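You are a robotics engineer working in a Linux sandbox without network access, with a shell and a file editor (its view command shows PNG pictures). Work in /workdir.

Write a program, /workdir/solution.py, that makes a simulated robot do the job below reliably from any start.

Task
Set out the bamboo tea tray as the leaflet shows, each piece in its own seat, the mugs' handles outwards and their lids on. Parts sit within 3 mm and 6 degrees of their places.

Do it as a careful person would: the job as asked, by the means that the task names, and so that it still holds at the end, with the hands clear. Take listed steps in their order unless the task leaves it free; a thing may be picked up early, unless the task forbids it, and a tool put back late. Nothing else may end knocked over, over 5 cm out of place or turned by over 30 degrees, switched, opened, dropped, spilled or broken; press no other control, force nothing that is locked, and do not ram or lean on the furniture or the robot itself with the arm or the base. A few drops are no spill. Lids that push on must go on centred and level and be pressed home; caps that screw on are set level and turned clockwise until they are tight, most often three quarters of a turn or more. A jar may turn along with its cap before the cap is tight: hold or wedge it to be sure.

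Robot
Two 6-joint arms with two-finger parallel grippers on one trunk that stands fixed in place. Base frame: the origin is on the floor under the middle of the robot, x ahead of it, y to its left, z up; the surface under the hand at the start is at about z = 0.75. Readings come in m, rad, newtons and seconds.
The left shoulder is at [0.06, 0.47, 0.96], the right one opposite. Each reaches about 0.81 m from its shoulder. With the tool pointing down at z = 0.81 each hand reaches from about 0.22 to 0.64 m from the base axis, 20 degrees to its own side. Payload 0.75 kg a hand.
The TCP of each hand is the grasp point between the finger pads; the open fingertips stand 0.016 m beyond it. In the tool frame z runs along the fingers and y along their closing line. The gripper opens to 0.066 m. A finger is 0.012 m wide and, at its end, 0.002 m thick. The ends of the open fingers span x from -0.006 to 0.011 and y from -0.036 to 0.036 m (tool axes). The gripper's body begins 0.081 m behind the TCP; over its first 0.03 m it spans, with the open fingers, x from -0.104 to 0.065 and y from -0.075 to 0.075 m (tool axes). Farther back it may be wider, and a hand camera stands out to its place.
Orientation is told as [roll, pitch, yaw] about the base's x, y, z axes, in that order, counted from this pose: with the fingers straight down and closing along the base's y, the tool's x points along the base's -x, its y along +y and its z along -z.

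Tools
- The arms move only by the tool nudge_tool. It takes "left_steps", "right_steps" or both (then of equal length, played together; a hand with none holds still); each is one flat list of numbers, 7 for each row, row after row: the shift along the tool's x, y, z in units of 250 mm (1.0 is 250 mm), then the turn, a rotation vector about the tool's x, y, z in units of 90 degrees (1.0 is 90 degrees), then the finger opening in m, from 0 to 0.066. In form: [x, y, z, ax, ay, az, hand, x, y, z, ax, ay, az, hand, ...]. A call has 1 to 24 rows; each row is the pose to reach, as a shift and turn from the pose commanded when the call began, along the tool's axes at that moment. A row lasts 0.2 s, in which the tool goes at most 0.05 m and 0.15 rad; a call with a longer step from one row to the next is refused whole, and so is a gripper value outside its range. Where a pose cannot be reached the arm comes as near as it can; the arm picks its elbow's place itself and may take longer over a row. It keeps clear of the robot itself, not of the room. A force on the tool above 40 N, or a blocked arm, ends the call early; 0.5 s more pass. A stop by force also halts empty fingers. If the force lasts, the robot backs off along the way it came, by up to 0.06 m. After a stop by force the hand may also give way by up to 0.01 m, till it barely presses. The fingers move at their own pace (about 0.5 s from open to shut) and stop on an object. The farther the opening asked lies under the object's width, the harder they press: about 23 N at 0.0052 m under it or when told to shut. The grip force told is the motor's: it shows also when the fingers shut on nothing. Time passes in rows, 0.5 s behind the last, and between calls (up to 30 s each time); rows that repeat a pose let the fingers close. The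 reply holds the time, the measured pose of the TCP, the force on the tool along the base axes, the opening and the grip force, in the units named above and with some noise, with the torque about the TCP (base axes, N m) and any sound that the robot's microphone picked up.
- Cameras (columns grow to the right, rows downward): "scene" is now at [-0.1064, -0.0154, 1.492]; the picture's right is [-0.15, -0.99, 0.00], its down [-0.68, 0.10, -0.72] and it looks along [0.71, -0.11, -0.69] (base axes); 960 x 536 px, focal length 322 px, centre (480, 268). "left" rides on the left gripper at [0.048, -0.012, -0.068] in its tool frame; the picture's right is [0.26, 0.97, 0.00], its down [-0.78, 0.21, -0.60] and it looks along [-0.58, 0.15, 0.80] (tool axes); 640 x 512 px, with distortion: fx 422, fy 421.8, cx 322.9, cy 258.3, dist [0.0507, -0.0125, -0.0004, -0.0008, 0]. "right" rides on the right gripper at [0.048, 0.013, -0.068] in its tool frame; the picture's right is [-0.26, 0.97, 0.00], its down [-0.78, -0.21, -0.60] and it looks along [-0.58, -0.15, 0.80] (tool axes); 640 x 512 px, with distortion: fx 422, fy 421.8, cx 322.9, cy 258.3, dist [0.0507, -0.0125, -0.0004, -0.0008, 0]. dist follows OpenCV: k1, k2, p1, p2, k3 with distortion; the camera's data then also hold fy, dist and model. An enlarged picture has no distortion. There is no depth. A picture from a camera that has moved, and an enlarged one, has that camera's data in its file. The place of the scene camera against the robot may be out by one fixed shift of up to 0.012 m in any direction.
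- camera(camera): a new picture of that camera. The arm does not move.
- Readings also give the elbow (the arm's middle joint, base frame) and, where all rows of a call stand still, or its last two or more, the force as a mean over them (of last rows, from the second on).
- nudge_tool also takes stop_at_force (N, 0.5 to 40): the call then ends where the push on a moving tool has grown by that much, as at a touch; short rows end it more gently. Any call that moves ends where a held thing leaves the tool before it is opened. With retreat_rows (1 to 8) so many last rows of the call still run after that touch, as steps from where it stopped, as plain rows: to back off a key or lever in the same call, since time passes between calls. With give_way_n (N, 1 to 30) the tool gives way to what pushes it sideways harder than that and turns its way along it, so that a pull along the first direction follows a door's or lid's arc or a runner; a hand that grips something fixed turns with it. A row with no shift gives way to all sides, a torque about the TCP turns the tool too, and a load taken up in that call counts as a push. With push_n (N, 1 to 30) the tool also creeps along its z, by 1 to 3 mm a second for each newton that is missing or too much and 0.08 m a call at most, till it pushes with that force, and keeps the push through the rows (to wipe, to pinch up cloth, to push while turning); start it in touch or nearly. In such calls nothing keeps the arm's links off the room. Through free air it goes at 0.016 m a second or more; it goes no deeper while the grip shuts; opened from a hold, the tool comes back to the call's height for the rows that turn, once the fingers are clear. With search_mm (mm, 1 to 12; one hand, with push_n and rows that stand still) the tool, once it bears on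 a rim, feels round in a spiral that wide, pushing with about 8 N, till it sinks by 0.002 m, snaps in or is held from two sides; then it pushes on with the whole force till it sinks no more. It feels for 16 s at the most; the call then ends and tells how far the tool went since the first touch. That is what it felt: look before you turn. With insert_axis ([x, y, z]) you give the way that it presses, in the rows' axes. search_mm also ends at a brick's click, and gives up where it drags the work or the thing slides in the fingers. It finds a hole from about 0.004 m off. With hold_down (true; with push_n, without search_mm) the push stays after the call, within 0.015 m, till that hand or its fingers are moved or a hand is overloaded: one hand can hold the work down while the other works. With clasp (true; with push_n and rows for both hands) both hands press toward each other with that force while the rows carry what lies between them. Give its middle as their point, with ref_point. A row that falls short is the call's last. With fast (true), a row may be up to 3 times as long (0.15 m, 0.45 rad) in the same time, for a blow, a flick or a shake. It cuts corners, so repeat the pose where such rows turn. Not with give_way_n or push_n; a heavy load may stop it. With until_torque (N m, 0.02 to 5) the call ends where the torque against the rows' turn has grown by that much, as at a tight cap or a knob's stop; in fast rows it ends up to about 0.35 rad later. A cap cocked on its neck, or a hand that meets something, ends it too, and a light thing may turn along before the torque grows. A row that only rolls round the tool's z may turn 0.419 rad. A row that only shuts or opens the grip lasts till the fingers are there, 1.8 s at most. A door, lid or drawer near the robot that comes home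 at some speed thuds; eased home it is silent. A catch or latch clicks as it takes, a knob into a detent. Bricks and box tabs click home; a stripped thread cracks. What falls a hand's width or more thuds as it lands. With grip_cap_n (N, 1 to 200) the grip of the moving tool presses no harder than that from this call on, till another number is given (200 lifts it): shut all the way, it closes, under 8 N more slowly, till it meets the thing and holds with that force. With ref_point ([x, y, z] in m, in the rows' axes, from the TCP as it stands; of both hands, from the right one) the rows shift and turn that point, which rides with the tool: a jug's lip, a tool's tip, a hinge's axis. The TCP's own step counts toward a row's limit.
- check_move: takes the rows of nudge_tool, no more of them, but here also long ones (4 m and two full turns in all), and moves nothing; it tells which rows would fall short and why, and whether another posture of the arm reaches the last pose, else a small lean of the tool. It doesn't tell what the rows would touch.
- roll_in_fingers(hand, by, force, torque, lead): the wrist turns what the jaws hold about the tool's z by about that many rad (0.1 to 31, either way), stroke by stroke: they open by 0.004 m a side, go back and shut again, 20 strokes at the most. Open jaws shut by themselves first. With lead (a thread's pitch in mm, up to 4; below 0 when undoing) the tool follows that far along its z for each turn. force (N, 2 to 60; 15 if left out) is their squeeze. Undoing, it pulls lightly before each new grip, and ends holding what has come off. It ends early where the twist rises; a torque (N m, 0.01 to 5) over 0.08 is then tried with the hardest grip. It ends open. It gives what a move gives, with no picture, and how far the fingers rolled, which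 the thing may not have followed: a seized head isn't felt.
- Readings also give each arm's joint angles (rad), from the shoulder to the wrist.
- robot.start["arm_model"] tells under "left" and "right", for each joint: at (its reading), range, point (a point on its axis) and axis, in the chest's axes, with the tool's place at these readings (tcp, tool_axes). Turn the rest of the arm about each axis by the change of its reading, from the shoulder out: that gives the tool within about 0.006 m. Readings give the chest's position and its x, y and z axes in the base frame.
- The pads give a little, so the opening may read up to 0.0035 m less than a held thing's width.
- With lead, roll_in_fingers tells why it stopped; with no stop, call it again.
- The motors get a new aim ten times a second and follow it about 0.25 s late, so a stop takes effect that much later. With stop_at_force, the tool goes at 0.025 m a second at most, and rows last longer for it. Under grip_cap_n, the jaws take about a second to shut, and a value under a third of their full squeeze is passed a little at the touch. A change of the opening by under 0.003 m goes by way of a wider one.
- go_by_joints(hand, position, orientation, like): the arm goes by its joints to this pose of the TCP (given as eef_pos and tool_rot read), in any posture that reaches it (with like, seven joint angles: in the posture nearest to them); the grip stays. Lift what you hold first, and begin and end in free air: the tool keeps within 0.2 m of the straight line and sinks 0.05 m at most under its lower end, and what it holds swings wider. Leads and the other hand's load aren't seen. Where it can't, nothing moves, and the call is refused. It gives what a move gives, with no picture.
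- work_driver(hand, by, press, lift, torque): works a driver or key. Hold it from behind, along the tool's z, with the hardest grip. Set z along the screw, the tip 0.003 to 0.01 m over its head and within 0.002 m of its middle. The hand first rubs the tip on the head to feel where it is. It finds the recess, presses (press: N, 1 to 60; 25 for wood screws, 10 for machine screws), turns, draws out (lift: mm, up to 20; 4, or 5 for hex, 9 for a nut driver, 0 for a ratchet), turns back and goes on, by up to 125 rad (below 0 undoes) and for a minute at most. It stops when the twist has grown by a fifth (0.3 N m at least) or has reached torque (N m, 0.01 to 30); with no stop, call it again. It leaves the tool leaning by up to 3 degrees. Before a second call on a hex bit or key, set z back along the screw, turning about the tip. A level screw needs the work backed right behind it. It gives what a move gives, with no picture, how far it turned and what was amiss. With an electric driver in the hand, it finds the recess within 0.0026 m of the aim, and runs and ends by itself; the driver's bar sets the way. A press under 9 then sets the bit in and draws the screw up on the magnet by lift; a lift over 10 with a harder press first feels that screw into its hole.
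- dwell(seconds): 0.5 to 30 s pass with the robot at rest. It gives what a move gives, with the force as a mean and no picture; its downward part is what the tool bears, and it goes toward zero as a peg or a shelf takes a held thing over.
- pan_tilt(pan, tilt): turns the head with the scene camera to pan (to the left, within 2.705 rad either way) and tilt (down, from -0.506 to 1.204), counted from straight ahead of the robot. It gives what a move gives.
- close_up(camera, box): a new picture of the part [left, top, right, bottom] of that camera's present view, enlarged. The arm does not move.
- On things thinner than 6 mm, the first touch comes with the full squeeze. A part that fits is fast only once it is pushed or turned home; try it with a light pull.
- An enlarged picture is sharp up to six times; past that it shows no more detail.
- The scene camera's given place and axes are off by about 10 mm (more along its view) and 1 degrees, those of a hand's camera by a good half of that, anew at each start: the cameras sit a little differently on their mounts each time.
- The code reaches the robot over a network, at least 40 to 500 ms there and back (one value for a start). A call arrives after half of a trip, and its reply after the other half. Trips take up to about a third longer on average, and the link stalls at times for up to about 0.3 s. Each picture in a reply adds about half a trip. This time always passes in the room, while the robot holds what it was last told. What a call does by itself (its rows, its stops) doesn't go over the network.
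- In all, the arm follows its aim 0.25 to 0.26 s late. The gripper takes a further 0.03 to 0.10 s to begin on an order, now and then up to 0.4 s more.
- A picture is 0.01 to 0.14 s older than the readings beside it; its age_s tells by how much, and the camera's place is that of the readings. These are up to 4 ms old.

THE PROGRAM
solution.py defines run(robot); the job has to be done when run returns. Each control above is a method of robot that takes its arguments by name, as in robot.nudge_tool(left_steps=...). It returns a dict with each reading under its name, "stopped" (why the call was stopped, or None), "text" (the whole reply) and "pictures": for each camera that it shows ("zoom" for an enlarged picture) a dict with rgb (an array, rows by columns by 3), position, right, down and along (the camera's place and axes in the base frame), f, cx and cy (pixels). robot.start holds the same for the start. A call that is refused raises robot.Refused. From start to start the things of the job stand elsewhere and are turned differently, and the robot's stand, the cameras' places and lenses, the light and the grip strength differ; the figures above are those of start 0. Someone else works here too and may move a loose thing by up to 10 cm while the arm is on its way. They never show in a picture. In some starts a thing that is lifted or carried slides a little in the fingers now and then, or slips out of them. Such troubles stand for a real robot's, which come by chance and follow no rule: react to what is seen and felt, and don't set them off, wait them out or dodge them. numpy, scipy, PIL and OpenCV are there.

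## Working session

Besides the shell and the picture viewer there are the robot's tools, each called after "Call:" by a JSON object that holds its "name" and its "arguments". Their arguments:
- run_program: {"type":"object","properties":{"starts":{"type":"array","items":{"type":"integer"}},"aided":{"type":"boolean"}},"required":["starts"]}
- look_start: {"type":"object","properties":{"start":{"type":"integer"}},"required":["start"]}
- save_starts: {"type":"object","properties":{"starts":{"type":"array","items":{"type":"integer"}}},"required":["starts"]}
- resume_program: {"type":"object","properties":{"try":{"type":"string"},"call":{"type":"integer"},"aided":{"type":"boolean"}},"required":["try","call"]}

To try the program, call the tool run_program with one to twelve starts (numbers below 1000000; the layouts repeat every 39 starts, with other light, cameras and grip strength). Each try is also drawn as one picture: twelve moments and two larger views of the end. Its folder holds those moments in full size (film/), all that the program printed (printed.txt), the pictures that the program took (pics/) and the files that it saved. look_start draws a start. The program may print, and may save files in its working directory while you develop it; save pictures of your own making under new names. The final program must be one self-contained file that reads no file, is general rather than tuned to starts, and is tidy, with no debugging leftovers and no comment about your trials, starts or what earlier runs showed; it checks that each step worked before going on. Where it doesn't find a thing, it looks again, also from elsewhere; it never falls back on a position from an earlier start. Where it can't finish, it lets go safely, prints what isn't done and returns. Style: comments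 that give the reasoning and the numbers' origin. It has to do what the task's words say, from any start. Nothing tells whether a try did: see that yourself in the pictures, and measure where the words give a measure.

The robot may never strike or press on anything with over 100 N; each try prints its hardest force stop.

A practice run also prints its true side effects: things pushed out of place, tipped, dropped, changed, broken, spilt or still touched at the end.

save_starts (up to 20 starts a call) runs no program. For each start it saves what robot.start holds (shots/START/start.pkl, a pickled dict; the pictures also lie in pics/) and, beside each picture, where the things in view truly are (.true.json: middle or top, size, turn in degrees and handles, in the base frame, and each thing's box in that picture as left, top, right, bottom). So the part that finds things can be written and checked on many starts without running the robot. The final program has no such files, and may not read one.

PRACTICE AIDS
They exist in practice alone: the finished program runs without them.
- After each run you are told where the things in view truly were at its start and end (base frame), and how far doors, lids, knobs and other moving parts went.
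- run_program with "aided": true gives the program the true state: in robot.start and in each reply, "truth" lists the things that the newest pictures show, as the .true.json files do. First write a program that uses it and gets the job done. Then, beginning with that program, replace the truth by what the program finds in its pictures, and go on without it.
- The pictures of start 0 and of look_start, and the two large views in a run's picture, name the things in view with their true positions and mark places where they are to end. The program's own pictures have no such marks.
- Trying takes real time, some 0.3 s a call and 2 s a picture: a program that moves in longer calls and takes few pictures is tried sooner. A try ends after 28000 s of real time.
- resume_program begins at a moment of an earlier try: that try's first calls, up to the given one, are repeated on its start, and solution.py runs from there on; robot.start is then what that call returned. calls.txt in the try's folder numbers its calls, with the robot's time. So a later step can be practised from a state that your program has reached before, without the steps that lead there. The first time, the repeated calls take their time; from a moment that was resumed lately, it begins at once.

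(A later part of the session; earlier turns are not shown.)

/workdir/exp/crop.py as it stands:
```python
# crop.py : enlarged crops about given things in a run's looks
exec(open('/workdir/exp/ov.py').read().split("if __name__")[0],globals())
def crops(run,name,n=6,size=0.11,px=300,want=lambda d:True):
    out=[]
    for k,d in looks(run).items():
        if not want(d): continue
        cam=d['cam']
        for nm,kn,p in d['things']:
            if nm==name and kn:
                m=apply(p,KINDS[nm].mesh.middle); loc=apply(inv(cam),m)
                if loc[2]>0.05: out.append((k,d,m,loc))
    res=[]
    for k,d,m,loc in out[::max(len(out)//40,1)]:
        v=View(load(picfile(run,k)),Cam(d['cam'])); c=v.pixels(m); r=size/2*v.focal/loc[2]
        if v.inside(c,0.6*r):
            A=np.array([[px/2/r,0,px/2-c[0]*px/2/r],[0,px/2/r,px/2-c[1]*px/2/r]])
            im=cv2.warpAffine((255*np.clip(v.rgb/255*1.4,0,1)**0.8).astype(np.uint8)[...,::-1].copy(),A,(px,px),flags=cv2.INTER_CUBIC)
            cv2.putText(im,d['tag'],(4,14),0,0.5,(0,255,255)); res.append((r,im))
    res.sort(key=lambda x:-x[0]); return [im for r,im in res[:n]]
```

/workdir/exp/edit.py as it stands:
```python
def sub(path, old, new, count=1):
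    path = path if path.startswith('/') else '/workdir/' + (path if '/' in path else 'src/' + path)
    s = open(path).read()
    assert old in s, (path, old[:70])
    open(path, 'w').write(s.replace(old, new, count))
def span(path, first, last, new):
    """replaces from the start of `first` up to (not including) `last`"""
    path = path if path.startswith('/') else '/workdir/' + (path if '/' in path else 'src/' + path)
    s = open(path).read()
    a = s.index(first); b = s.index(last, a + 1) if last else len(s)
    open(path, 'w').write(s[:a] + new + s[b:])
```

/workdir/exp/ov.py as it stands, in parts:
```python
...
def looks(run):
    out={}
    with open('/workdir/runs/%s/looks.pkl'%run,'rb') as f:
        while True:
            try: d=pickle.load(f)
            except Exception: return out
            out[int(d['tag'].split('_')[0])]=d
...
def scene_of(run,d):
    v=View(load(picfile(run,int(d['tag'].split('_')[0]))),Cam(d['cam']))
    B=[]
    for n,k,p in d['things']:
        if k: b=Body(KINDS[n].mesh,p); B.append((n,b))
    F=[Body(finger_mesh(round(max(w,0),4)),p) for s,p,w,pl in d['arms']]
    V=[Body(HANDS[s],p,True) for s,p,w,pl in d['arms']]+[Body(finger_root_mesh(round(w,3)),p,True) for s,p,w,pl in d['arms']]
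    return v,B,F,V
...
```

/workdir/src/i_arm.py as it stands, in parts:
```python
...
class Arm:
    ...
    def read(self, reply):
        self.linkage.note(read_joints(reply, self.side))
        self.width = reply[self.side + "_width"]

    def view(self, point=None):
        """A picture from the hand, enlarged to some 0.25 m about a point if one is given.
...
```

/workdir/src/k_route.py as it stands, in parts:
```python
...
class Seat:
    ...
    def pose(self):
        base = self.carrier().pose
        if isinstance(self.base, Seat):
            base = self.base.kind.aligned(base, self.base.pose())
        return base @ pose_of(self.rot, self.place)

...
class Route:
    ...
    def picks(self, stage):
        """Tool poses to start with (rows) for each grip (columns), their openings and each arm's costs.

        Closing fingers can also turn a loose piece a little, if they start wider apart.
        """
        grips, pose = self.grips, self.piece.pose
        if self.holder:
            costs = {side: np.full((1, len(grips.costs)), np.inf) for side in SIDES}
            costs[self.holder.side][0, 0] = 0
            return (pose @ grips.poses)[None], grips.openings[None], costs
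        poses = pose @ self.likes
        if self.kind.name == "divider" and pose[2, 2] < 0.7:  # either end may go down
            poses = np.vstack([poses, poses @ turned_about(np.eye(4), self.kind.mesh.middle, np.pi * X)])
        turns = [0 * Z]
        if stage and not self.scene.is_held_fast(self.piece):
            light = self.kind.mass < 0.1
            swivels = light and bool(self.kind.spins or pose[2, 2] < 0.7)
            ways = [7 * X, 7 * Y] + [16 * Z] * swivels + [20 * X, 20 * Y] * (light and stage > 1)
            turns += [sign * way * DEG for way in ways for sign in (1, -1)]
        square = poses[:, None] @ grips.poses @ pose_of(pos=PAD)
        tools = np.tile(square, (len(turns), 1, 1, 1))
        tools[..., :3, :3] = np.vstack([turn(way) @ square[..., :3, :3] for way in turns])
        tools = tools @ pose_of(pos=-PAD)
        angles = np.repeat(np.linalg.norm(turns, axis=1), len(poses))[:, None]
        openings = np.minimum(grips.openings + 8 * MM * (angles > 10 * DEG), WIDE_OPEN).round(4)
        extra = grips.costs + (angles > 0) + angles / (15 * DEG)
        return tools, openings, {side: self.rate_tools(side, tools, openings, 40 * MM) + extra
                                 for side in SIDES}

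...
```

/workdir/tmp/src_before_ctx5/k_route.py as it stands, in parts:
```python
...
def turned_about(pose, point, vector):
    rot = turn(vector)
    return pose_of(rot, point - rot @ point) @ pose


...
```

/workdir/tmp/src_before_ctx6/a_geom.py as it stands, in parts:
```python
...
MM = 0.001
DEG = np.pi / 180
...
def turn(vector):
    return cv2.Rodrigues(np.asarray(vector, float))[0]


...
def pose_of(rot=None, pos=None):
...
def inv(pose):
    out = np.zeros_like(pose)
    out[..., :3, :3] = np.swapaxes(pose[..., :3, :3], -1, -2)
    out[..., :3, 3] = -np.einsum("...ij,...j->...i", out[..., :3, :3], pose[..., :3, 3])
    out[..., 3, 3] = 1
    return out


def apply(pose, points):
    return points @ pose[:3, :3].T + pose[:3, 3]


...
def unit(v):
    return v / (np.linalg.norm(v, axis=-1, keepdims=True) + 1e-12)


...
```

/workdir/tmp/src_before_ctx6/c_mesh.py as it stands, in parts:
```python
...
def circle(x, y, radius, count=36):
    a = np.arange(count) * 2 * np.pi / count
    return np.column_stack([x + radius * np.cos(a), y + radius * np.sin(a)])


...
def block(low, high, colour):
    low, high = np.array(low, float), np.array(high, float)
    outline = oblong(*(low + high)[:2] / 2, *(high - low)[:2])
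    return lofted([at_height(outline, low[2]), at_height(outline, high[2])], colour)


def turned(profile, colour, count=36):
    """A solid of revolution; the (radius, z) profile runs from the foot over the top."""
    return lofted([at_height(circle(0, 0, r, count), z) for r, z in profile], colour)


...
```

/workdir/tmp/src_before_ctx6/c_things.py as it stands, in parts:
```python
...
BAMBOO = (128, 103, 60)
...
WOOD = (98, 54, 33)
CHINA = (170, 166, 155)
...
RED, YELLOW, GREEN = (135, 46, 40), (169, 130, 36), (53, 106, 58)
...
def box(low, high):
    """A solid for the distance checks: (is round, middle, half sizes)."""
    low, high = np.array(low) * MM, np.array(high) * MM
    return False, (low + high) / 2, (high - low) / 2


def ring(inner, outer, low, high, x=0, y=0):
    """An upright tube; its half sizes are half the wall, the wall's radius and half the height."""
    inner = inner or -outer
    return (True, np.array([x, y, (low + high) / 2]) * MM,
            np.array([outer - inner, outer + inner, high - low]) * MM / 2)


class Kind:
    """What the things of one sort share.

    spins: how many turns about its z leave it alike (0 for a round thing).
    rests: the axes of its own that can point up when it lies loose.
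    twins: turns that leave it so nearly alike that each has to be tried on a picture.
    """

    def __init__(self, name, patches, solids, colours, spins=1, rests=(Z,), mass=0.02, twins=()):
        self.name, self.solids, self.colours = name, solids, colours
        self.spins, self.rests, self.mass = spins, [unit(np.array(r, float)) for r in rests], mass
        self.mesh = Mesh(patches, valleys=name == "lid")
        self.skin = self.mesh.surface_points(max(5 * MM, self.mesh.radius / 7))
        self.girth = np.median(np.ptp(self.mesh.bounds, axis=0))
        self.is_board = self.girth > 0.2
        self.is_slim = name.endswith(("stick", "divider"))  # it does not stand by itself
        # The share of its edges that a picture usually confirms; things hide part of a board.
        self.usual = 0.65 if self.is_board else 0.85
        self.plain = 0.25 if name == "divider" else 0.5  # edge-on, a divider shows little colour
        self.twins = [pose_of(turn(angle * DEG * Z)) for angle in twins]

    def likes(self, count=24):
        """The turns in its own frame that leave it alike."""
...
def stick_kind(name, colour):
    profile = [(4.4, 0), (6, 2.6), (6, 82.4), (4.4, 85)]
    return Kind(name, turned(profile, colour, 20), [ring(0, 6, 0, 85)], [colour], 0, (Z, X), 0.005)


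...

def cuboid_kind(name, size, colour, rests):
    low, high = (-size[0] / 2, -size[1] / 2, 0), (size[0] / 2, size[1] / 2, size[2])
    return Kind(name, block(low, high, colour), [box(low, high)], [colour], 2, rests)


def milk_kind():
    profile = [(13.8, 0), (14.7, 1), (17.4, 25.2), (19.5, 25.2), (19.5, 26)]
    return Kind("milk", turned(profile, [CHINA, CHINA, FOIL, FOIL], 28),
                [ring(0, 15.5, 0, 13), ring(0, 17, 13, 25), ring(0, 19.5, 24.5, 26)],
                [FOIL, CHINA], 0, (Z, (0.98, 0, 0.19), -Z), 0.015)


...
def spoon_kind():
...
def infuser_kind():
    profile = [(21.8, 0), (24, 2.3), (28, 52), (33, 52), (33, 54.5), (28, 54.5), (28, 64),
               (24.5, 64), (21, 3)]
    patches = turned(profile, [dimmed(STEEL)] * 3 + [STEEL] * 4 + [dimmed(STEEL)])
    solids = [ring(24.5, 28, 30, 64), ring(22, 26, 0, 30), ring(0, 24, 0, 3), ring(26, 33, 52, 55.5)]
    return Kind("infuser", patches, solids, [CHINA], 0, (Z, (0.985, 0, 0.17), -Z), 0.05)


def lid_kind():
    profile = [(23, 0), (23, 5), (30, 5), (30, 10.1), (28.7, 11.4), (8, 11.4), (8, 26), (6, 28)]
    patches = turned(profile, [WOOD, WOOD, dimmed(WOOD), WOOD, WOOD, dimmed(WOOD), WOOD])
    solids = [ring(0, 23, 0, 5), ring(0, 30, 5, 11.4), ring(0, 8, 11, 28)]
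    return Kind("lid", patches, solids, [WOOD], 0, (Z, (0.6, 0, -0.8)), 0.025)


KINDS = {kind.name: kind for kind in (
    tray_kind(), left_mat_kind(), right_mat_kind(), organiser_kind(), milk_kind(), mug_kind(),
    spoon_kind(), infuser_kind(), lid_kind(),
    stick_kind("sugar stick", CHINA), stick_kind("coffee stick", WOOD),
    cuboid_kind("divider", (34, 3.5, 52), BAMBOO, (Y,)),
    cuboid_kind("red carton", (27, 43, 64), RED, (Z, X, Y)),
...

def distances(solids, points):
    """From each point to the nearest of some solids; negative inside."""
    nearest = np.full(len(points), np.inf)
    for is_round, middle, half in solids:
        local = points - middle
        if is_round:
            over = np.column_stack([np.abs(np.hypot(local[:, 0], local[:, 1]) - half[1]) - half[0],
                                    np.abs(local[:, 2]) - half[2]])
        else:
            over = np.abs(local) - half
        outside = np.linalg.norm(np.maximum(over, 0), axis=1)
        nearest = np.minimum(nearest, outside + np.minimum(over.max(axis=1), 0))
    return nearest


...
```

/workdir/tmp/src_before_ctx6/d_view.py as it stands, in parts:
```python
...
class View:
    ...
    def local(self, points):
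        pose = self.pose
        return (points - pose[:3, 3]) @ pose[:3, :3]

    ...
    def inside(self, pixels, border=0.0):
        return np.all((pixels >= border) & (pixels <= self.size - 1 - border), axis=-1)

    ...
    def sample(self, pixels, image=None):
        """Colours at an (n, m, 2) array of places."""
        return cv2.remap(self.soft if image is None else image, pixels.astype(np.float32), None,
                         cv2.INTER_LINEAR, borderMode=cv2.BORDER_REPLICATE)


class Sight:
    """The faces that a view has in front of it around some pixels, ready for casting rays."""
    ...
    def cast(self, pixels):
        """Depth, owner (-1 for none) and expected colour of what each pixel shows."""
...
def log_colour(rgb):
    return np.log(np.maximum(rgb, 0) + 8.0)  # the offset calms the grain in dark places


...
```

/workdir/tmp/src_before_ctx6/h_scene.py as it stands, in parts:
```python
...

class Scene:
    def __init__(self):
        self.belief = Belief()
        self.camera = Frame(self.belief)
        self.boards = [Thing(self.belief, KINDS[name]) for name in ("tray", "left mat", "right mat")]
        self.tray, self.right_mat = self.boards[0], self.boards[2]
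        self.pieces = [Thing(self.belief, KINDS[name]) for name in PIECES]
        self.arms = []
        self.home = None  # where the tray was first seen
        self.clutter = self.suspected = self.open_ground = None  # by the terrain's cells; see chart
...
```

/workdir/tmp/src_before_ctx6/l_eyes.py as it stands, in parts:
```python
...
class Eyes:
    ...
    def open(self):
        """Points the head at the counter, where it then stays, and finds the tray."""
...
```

```bash
cd /workdir && python3 - <<'E'
exec(open('/workdir/exp/edit.py').read())
# --- print on cartons and sticks
sub('c_things.py','''    twins: turns that leave it so nearly alike that each has to be tried on a picture.
''','''    twins: turns that leave it so nearly alike that each has to be tried on a picture.
    inked: lines across its print; only that tells its top from its foot.
''')
sub('c_things.py','''mass=0.02, twins=()):
        self.name, self.solids, self.colours = name, solids, colours
''','''mass=0.02, twins=(),
                 inked=None):
        self.name, self.solids, self.colours, self.inked = name, solids, colours, inked
''')
sub('c_things.py','''        self.twins = [pose_of(turn(angle * DEG * Z)) for angle in twins]
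''','''        self.twins = [pose_of(turn(angle * DEG * Z)) for angle in twins]
        self.upended = turned_about(np.eye(4), self.mesh.middle, np.pi * X)
''')
sub('c_things.py','''    return Kind(name, turned(profile, colour, 20), [ring(0, 6, 0, 85)], [colour], 0, (Z, X), 0.005)
''','''    inked = np.array([[(x, y, z) for z in np.linspace(54, 70, 13)] for x, y in circle(0, 0, 6, 16)])
    return Kind(name, turned(profile, colour, 20), [ring(0, 6, 0, 85)], [colour], 0, (Z, X), 0.005,
                inked=inked * MM)
''')
span('c_things.py','def cuboid_kind','def milk_kind','''def divider_kind():
    corners = (-17, -1.75, 0), (17, 1.75, 52)
    return Kind("divider", block(*corners, BAMBOO), [box(*corners)], [BAMBOO], 2, (Y,))


def carton_kind(name, colour):
    corners = (-13.5, -21.5, 0), (13.5, 21.5, 64)
    inked = np.array([[(x, y, z) for y in np.linspace(-12, 12, 17)]
                      for x in (-13.5, 13.5) for z in (45.5, 47, 48.5)])
    return Kind(name, block(*corners, colour), [box(*corners)], [colour], 2, (Z, X, Y), inked=inked * MM)


''')
span('c_things.py','''    spoon_kind(), infuser_kind(), lid_kind(),''','''

def distances''','''    spoon_kind(), infuser_kind(), lid_kind(), divider_kind(),
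    stick_kind("sugar stick", CHINA), stick_kind("coffee stick", WOOD), carton_kind("red carton", RED),
    carton_kind("yellow carton", YELLOW), carton_kind("green carton", GREEN))}
''')
sub('k_route.py','poses @ turned_about(np.eye(4), self.kind.mesh.middle, np.pi * X)','poses @ self.kind.upended')
sub('h_scene.py','''class Scene:
''','''def print_contrasts(view, piece, bodies):
    """How ragged a picture is across a piece's print, and where that would be were it upended."""
    lines = np.array([piece.kind.inked, piece.kind.inked * [1, 1, -1] + 2 * piece.mesh.middle])
    points = apply(piece.pose, lines)
    pixels, depths = view.pixels(points), view.local(points)[..., 2]
    flat = pixels.reshape(-1, 2)
    shown = Sight(view, bodies, flat).cast(flat)[0].reshape(depths.shape) > depths - 1 * MM
    facing = unit(lines[0].mean(axis=1) * [1, 1, 0]) @ unit(apply(inv(piece.pose), view.pose[:3, 3]))
    sharp = np.linalg.norm(np.diff(pixels, axis=2), axis=-1).min(axis=(0, 2)) > 1.5
    usable = (shown & view.inside(pixels)).all(axis=(0, 2)) & (facing > 0.5) & sharp
    if usable.sum() < 3:
        return 0.0, 0.0
    steps = [np.abs(np.diff(log_colour(view.sample(half[usable])).mean(axis=2))) for half in pixels]
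    return tuple(np.median(half, axis=1).mean() for half in steps)  # a shadow's edge is a single step


class Scene:
''')
E
cat > exp/t_ink.py <<'E'
exec(open('/workdir/exp/crop.py').read(),globals())
import collections
R=collections.defaultdict(list)
for run in sys.argv[1:]:
    for k,d in list(looks(run).items())[::2]:
        v,B,F,V=scene_of(run,d); bs=[b for _,b in B]+F+V
        for n,b in B:
            if KINDS[n].inked is not None and b.pose[2,2]>0.5 and v.inside(v.pixels(b.pose[:3,3])) and v.local(b.pose[:3,3])[2]>0:
                t=type('T',(),dict(kind=KINDS[n],mesh=KINDS[n].mesh,pose=b.pose))
                a=print_contrasts(v,t,bs)
                if a[0]: R[n].append(a+(run[-2:],d['tag']))
np.set_printoptions(precision=3,suppress=True)
for n,r in R.items():
    a=np.array([x[:2] for x in r]); print(n,len(a),'print',np.percentile(a[:,0],[5,25,50,75,95]),'plain',np.percentile(a[:,1],[50,95,99,100]),'decisive %.2f'%np.mean(a[:,0]>2.5*a[:,1]+0.02),'false',[(round(x[0],3),round(x[1],3))+x[2:] for x in r if x[1]>2*x[0]+0.015])
E
python3 exp/t_ink.py 014_start2 014_start6 014_start8 > tmp/o.txt & python3 exp/t_ink.py 014_start10 014_start11 014_start3; wait; cat tmp/o.txt
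```

```text
red carton 15 print [0.04  0.108 0.139 0.16  0.165] plain [0.009 0.019 0.031 0.034] decisive 0.93 false []
yellow carton 4 print [0.133 0.136 0.168 0.206 0.225] plain [0.006 0.007 0.008 0.008] decisive 1.00 false []
green carton 18 print [0.205 0.234 0.254 0.273 0.28 ] plain [0.012 0.016 0.016 0.016] decisive 1.00 false []
sugar stick 5 print [0.016 0.025 0.146 0.23  0.234] plain [0.009 0.015 0.016 0.016] decisive 0.60 false []
green carton 2 print [0.01  0.01  0.011 0.011 0.011] plain [0.019 0.021 0.021 0.021] decisive 0.00 false []
yellow carton 4 print [0.141 0.194 0.222 0.228 0.23 ] plain [0.01  0.012 0.013 0.013] decisive 1.00 false []
sugar stick 4 print [0.072 0.075 0.132 0.21  0.266] plain [0.011 0.019 0.02  0.02 ] decisive 1.00 false []
red carton 7 print [0.074 0.095 0.19  0.204 0.213] plain [0.01  0.013 0.013 0.013] decisive 1.00 false []
```

```bash
cd /workdir && wc -l src/*.py && cat build.sh && cat src/o_job.py
```

```text
   112 src/a_geom.py
   161 src/c_mesh.py
   261 src/c_things.py
   359 src/d_view.py
    81 src/e_kin.py
   206 src/f_belief.py
   212 src/g_search.py
   279 src/h_scene.py
   224 src/i_arm.py
   188 src/j_grips.py
   269 src/k_route.py
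    80 src/l_eyes.py
   147 src/m_moves.py
   215 src/n_carry.py
   126 src/o_job.py
  2920 total
#!/bin/sh
# build.sh dev|final : joins src/*.py into solution.py (dev adds the logging hooks)
cd /workdir
if [ "$1" = final ]; then cat src/*.py > solution.py; else
  (echo "import os; os.environ.update(OMP_NUM_THREADS='1',OPENBLAS_NUM_THREADS='1')"; cat src/*.py exp/hooks.py) > solution.py; fi
python3 -c "compile(open('/workdir/solution.py').read(),'s','exec')" && wc -l solution.py


# --------------------------------------------------------------------------
# The job.
# --------------------------------------------------------------------------

def leaflet(tray):
    """The seats, step by step.  Within a step those come first that others would bar."""
    organiser = Seat("organiser", tray, (*ORGANISER_POCKET, 6), 10, 0.6)
    sticks = [Seat("coffee stick" if x > 70 else "sugar stick", tray, (x, y, 17), 23, 0.7, (0, 8))
              for x, y in STICK_HOLES]
    dividers = [Seat("divider", organiser, (0, y, 4), 36, 0.4, (0, 8, 16)) for y in DIVIDER_GROOVES]
    milk = [Seat("milk", tray, (x, y, 6), 10, 0.9) for x, y in MILK_POCKETS]
    cartons = [Seat(colour + " carton", organiser, (0, y, 4), 52, 0.7, (0, 8, 15, 22))
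               for colour, y in (("red", 50), ("yellow", 0), ("green", -50))]
    spoons = [Seat("spoon", tray, (-50, y, 11), 8, 0.9) for y in SPOON_GROOVES]
    mugs = [Seat("mug", tray, (x, y, 8), 8, 0.9) for x, y in MUG_POCKETS[::-1]]
    infusers = [Seat("infuser", mug, (0, 0, 33), 52, 1.5) for mug in mugs]
    lids = [Seat("lid", infuser, (0, 0, 59), 5, 0.6) for infuser in infusers]
    return [[organiser] + sticks, dividers + milk, cartons, spoons + mugs, infusers, lids]


class Job:
    TRIES = 8  # for each seat; a route with relays takes up to three

    def __init__(self, robot):
        self.scene, self.rng = Scene(), np.random.default_rng(0)
        self.scene.arms = [Arm(robot, self.scene.belief, side) for side in SIDES]
        self.eyes, self.moves = Eyes(robot, self.scene), Moves(robot, self.scene, self.rng)
        self.steps = leaflet(self.scene.tray)
        self.seats = [seat for step in self.steps for seat in step]
        self.tries = collections.Counter()

    def begin(self):
        for arm in self.scene.arms:
            self.moves.resync(arm)
        self.eyes.open()
        self.eyes.survey()
        for arm in self.scene.arms:
            self.moves.calibrate(arm)

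    def review(self):
        """Notes which seats are filled."""
        for seat in self.seats:
            seat.piece = next(filter(seat.holds, self.scene.pieces), None)

    def loose(self, kind):
        seated = [seat.piece for seat in self.seats]
        return [piece for piece in self.scene.pieces if piece.kind is kind and piece not in seated]

    def next_route(self, seats):
        """The cheapest route of a loose piece to the first of some seats that has one."""
        for seat in seats:
            routes = [Route(self.scene, piece, seat, self.rng) for piece in self.loose(seat.kind)
                      if piece.known]
            legs = [(route, leg) for route in routes for leg in [route.first_leg()] if leg]
            if legs:
                return min(legs, key=lambda pair: pair[1].cost)
        return None

    def set_down(self, arm):
        """Lowers what a hand holds onto the nearest free spot, just as it hangs."""
        piece, count = arm.held, 500
        terrain, hand = Terrain(self.scene, [piece]), hand_points(arm.side, 0.03)
        points = np.vstack([apply(inv(arm.pose) @ piece.pose, piece.kind.skin), hand[::4]])
        shifts = self.rng.normal(0, 0.12, (count, 3))
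        shifts[:, 2] = TABLE_Z + 2 * MM - apply(arm.pose, points)[:, 2].min()
        tools = shifted(np.tile(arm.pose, (count, 1, 1)), shifts)
        cost = effort(arm.side, tools, 40 * MM) + 10 * np.linalg.norm(shifts, axis=1)
        cost[terrain.headroom(tools, points)[:, 4] < 0] = np.inf
        cost[~self.scene.open_ground.ravel()[terrain.cells(tools[:, :3, 3])]] = np.inf
        if np.isfinite(cost.min()):
            arm.glide([shifted(arm.pose, 40 * MM * Z)], Arm.APPROACH, free=False)
            self.moves.travel(arm, shifted(tools[np.argmin(cost)], 30 * MM * Z))
            arm.glide([tools[np.argmin(cost)]], 2 * Arm.CREEP, free=False)

    def recover(self):
        """After trouble: sets down what is still held, backs off and looks at everything."""
        for arm in self.scene.arms:
            piece = arm.held
            if piece:
                with contextlib.suppress(Trouble):
                    arm.set_fingers(0)  # this also checks that it is still there
                    self.set_down(arm)
                piece.forget()
            for _ in range(3):
                with contextlib.suppress(Trouble):
                    if not self.moves.is_parked(arm):
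                        arm.let_go(max(arm.opening, arm.width + 2 * FINGER_GAP))
                        arm.glide([raised(arm.side, arm.pose, arm.pose[2, 3] + 0.05)], Arm.APPROACH, False)
                        self.moves.park(arm)
        self.eyes.survey()

    def work(self):
        """Fills the seats in the leaflet's order, as far as they can be filled."""
        while True:
            self.review()
            wanted = [[seat for seat in step
                       if not seat.piece and seat.carrier() and self.tries[seat] < self.TRIES]
                      for step in self.steps]
            seats = next(filter(None, wanted), None)
            if not seats:
                return
            found = self.next_route(seats)
            self.tries.update([found[0].seat] if found else 3 * seats)
            try:
                if found:
                    Carry(self.moves, self.eyes, found[0]).run(found[1])
                else:
                    self.recover()
                    self.moves.hunt([piece for seat in seats for piece in self.loose(seat.kind)])
            except Rethink:
                continue
            except Trouble:
                self.recover()


def run(robot):
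    job = Job(robot)
    job.begin()
    job.work()
    for arm in job.scene.arms:
        job.moves.park(arm)
    for seat in job.seats:
        if not seat.piece:
            print(f"Not done: a {seat.kind.name} is not in its seat.")
```

```bash
cd /workdir && cat src/n_carry.py
```

```text
# --------------------------------------------------------------------------
# Handling one piece.
# --------------------------------------------------------------------------

class Rethink(Exception):
    """Nothing is amiss, but a closer look has outdated the plan."""


class Carry:
    HOVER = 22 * MM  # over a piece or a rim, before a look has refined the estimate

    def __init__(self, moves, eyes, route):
        self.moves, self.eyes, self.scene = moves, eyes, eyes.scene
        self.piece, self.seat, self.watcher = route.piece, route.seat, None

    def run(self, leg):
        """Picks the piece up and sets it down; a grip that turns out otherwise gets a new route."""
        self.pick(leg)
        for _ in range(6):
            try:
                if leg.taker:
                    self.pass_over(leg)
                    leg = leg.taker
                return self.put_down(leg)
            except Rethink:
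                leg = Route(self.scene, self.piece, self.seat, self.moves.rng).first_leg()
                if not leg:
                    break
        raise Trouble(f"the {self.piece.name} cannot be set down as it is held")

    def way_out(self, pose, tool, width):
        """The direction in which open fingers leave the piece: out of a hollow, else upward."""
        if width < 7 * MM and self.piece.name in ("mug", "organiser"):
            return pose[:3, 2]
        return unit(Z - tool[2, 1] * tool[:3, 1])

    def above(self, pose, tool, width):
        """Two tool poses on the way to a grip: clear of the piece's top, and just short of it."""
        near = shifted(tool, 16 * MM * self.way_out(pose, tool, width))
        top = apply(pose, self.piece.kind.skin)[:, 2].max()
        return shifted(near, max(top + self.HOVER - apply(near, PAD)[2], 8 * MM) * Z), near

    def gripped_now(self, leg):
        """The pose in which a leg's grip will hold the piece, by the latest estimate."""
        now = self.piece.kind.aligned(self.piece.pose, leg.origin)
        if np.linalg.norm(now[:3, 3] - leg.origin[:3, 3]) > 8 * MM or turn_angle(now, leg.origin) > 0.2:
            raise Rethink
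        return now @ inv(leg.origin) @ leg.gripped

    def close_on(self, arm, leg, pose):
        """Shuts the fingers and checks by their width that they hold the piece."""
        piece = self.piece
        arm.set_fingers(0)
        if not max(leg.width - 6 * MM, 0.2 * MM) < arm.width < leg.width + 3 * MM:
            piece.misses += 1
            raise Trouble(f"the {arm.side} hand missed the {piece.name}")
        arm.held, arm.held_width, arm.linkage.load = piece, arm.width, piece.kind.mass
        across = arm.pose[:3, 1]  # the pads have centred it between them
        piece.put(shifted(pose, -across * (across @ arm.miss(pose @ leg.grip))),
                  piece.slack(1 * DEG, 0.3 * MM), arm.linkage)
        piece.loosen(piece.nudge(1.6))

    def pick(self, leg):
        arm, piece = self.moves.arms[leg.side], self.piece
        self.moves.make_way_for(arm, piece.middle)
        arm.opening = leg.first_opening
        self.moves.travel(arm, self.above(leg.gripped, leg.gripped @ leg.grip, leg.width)[0])
        if not self.eyes.glance():
            raise Trouble("something has been moved")
        view = arm.view()
        if self.scene.observe(view).get(piece) is not None and not self.scene.refind(view, piece):
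            raise Trouble(f"the {piece.name} is not where it was")
        if self.seat.holds(piece):
            raise Rethink
        pose = self.gripped_now(leg)
        hover, near = self.above(pose, pose @ leg.grip, leg.width)
        arm.glide([hover, near], Arm.APPROACH)
        try:
            if self.eyes.check(arm, piece, closely=False) is False:
                raise Trouble(f"the {piece.name} is not where it was")
            pose = self.gripped_now(leg)
        except Rethink:
            arm.glide([hover], Arm.APPROACH)
            raise
        tool = pose @ leg.grip
        arm.glide([shifted(tool, 0.7 * (near[:3, 3] - tool[:3, 3])), tool], 1.5 * Arm.CREEP, free=False)
        arm.settle(tool, 1.2 * MM)
        fast = self.scene.is_held_fast(piece)
        self.close_on(arm, leg, pose)
        arm.glide([shifted(arm.pose, (36 if fast else 20) * MM * Z)], 2 * Arm.CREEP, free=False)

    def grip_now(self, arm, leg):
        """The tool's pose in the held piece's frame, by the latest estimate."""
        return inv(self.piece.kind.aligned(self.piece.pose, arm.pose @ inv(leg.grip))) @ arm.pose

    def check_held(self, arm, closely=True):
        if self.eyes.check(arm, self.piece, closely, self.watcher) is False:
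            raise Trouble(f"the {self.piece.name} is not in the {arm.side} hand as thought")

    def check_grip(self, arm, leg):
        """A route's margins cover a grip that is off by a few degrees and millimetres."""
        self.check_held(arm)
        grip = self.grip_now(arm, leg)
        if (turn_angle(grip, leg.grip) > 5 * DEG
                or np.linalg.norm(apply(grip, PAD) - apply(leg.grip, PAD)) > 3 * MM):
            raise Rethink

    def pass_over(self, leg):
        take = leg.taker
        giver, taker = self.moves.arms[leg.side], self.moves.arms[take.side]
        self.watcher = None
        self.moves.make_way_for(giver, leg.target[:3, 3])
        self.moves.travel(giver, leg.target @ leg.grip)
        self.check_grip(giver, leg)
        giver.glide([leg.target @ self.grip_now(giver, leg)], Arm.APPROACH)
        taker.opening = take.opening
        try:
            for back in (0.1, 0.035, 0.015, 0):
                tool = self.gripped_now(take) @ take.grip @ pose_of(pos=-back * Z)
                if back == 0.1:
                    self.moves.travel(taker, tool)
                    continue
                taker.glide([tool], Arm.APPROACH if back else Arm.CREEP * 2)
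                giver.view()
                if back:
                    self.eyes.check(taker, self.piece, closely=back > 0.02)
            taker.settle(tool, 1 * MM)
            self.close_on(taker, take, self.gripped_now(take))
        except (Trouble, Rethink):
            self.withdraw(taker, take)
            raise Rethink from None
        self.withdraw(giver, leg)

    def withdraw(self, arm, leg):
        """Takes one hand away from a piece that the other holds."""
        arm.let_go(leg.opening + 4 * MM)
        if not self.moves.is_parked(arm):
            arm.glide([arm.pose @ pose_of(pos=-0.06 * Z)], Arm.APPROACH)
            self.moves.park(arm)

    def target(self, leg):
        return self.seat.kind.aligned(self.seat.pose(), leg.target) if leg.seated else leg.target

    def tool_at(self, arm, leg, height, aside=0.0):
        """Where the hand has to be for the piece to be so high over its target."""
        return shifted(self.target(leg), height * Z + aside) @ self.grip_now(arm, leg)

    def height(self, leg):
        """How high the piece's foot is over its target; a caught, tilted one counts by its high end."""
        skin = self.piece.kind.skin
        rise = (skin[skin[:, 2] < 0.5 * MM] @ self.piece.pose[2, :3]).max()
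        return self.piece.pose[2, 3] - self.target(leg)[2, 3] + max(rise - 1.2 * MM, 0)

    def stroke(self, arm, leg, goal, aside):
        """Lowers the piece to a height, and looks how far it has come."""
        goal = leg.drop if goal < leg.drop + 2 * MM else goal
        arm.glide([self.tool_at(arm, leg, goal, aside)], Arm.CREEP, free=False)
        self.piece.loosen(self.piece.nudge(0.5))
        self.seat.carrier().loosen(self.seat.carrier().nudge(0.3))
        self.check_held(arm, closely=False)
        return self.height(leg)

    def insert(self, arm, leg):
        """Lowers the piece into its seat in short strokes, each checked by a look.

        The hand scatters by half a millimetre, about as much as the tightest seats allow.
        A stroke that a rim stops presses with a few newtons only, and is tried anew; after the
        third the aim spirals outward, in case the estimate itself is off.
        """
        seat = self.seat
        rim = height = seat.depth
        for attempt in range(20):
            aside = 0.3 * MM * np.sqrt(max(attempt - 2, 0)) * turn(2.4 * attempt * Z)[0]
            if attempt:
                arm.glide([shifted(arm.pose, (rim + 6 * MM - height) * Z)], 1.5 * Arm.CREEP, free=False)
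            arm.glide([self.tool_at(arm, leg, rim + 4 * MM, aside)], 1.5 * Arm.CREEP)
            self.check_held(arm, closely=attempt % 3 == 0)
            arm.settle(self.tool_at(arm, leg, rim + 3 * MM, aside), seat.slack,
                       apply(inv(arm.pose), self.piece.pose[:3, 3]))
            height, needed = self.stroke(arm, leg, rim - 4 * MM, aside), rim - 2.2 * MM
            while leg.drop + 2 * MM < height < needed:
                height, needed = self.stroke(arm, leg, height - 11 * MM, 0), height - 5 * MM
            if height <= leg.drop + 2 * MM:
                return
            rim = height if height < seat.depth - 8 * MM else seat.depth
        raise Trouble(f"the {self.piece.name} does not go into its seat")

    def put_down(self, leg):
        """Lowers the piece into its seat or onto a spot, and draws the open hand clear."""
        arm, piece, carrier = self.moves.arms[leg.side], self.piece, self.seat.carrier()
        depth = self.seat.depth * leg.seated
        self.moves.make_way_for(arm, leg.target[:3, 3])
        self.moves.travel(arm, self.tool_at(arm, leg, depth + self.HOVER))
        self.watcher = None
        if leg.seated:
            lower = piece.kind.skin[piece.kind.skin[:, 2] < 14 * MM]
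            self.watcher = self.moves.post_watcher(
                arm, self.tool_at(arm, leg, depth),
                apply(shifted(leg.target, (depth + 2 * MM) * Z), lower[::len(lower) // 16 + 1]))
        self.check_grip(arm, leg)
        if leg.seated and carrier.misses > 1:
            raise Trouble(f"the {carrier.name} is not where it was")
        if leg.seated:
            self.insert(arm, leg)
        else:
            arm.glide([self.tool_at(arm, leg, height) for height in (8 * MM, 0)], Arm.CREEP, free=False)
        pose = shifted(piece.pose, (self.target(leg)[2, 3] - piece.pose[2, 3]) * Z)
        arm.let_go(leg.opening)
        piece.put(pose, piece.slack(2 * DEG, 1.2 * MM), carrier if leg.seated else None)
        arm.glide(self.above(pose, arm.pose, leg.width)[::-1], Arm.APPROACH, free=False)
        if self.eyes.check(arm, piece, True, self.watcher) is False:
            piece.forget()
            raise Trouble(f"the {piece.name} did not stay where it was put")
```

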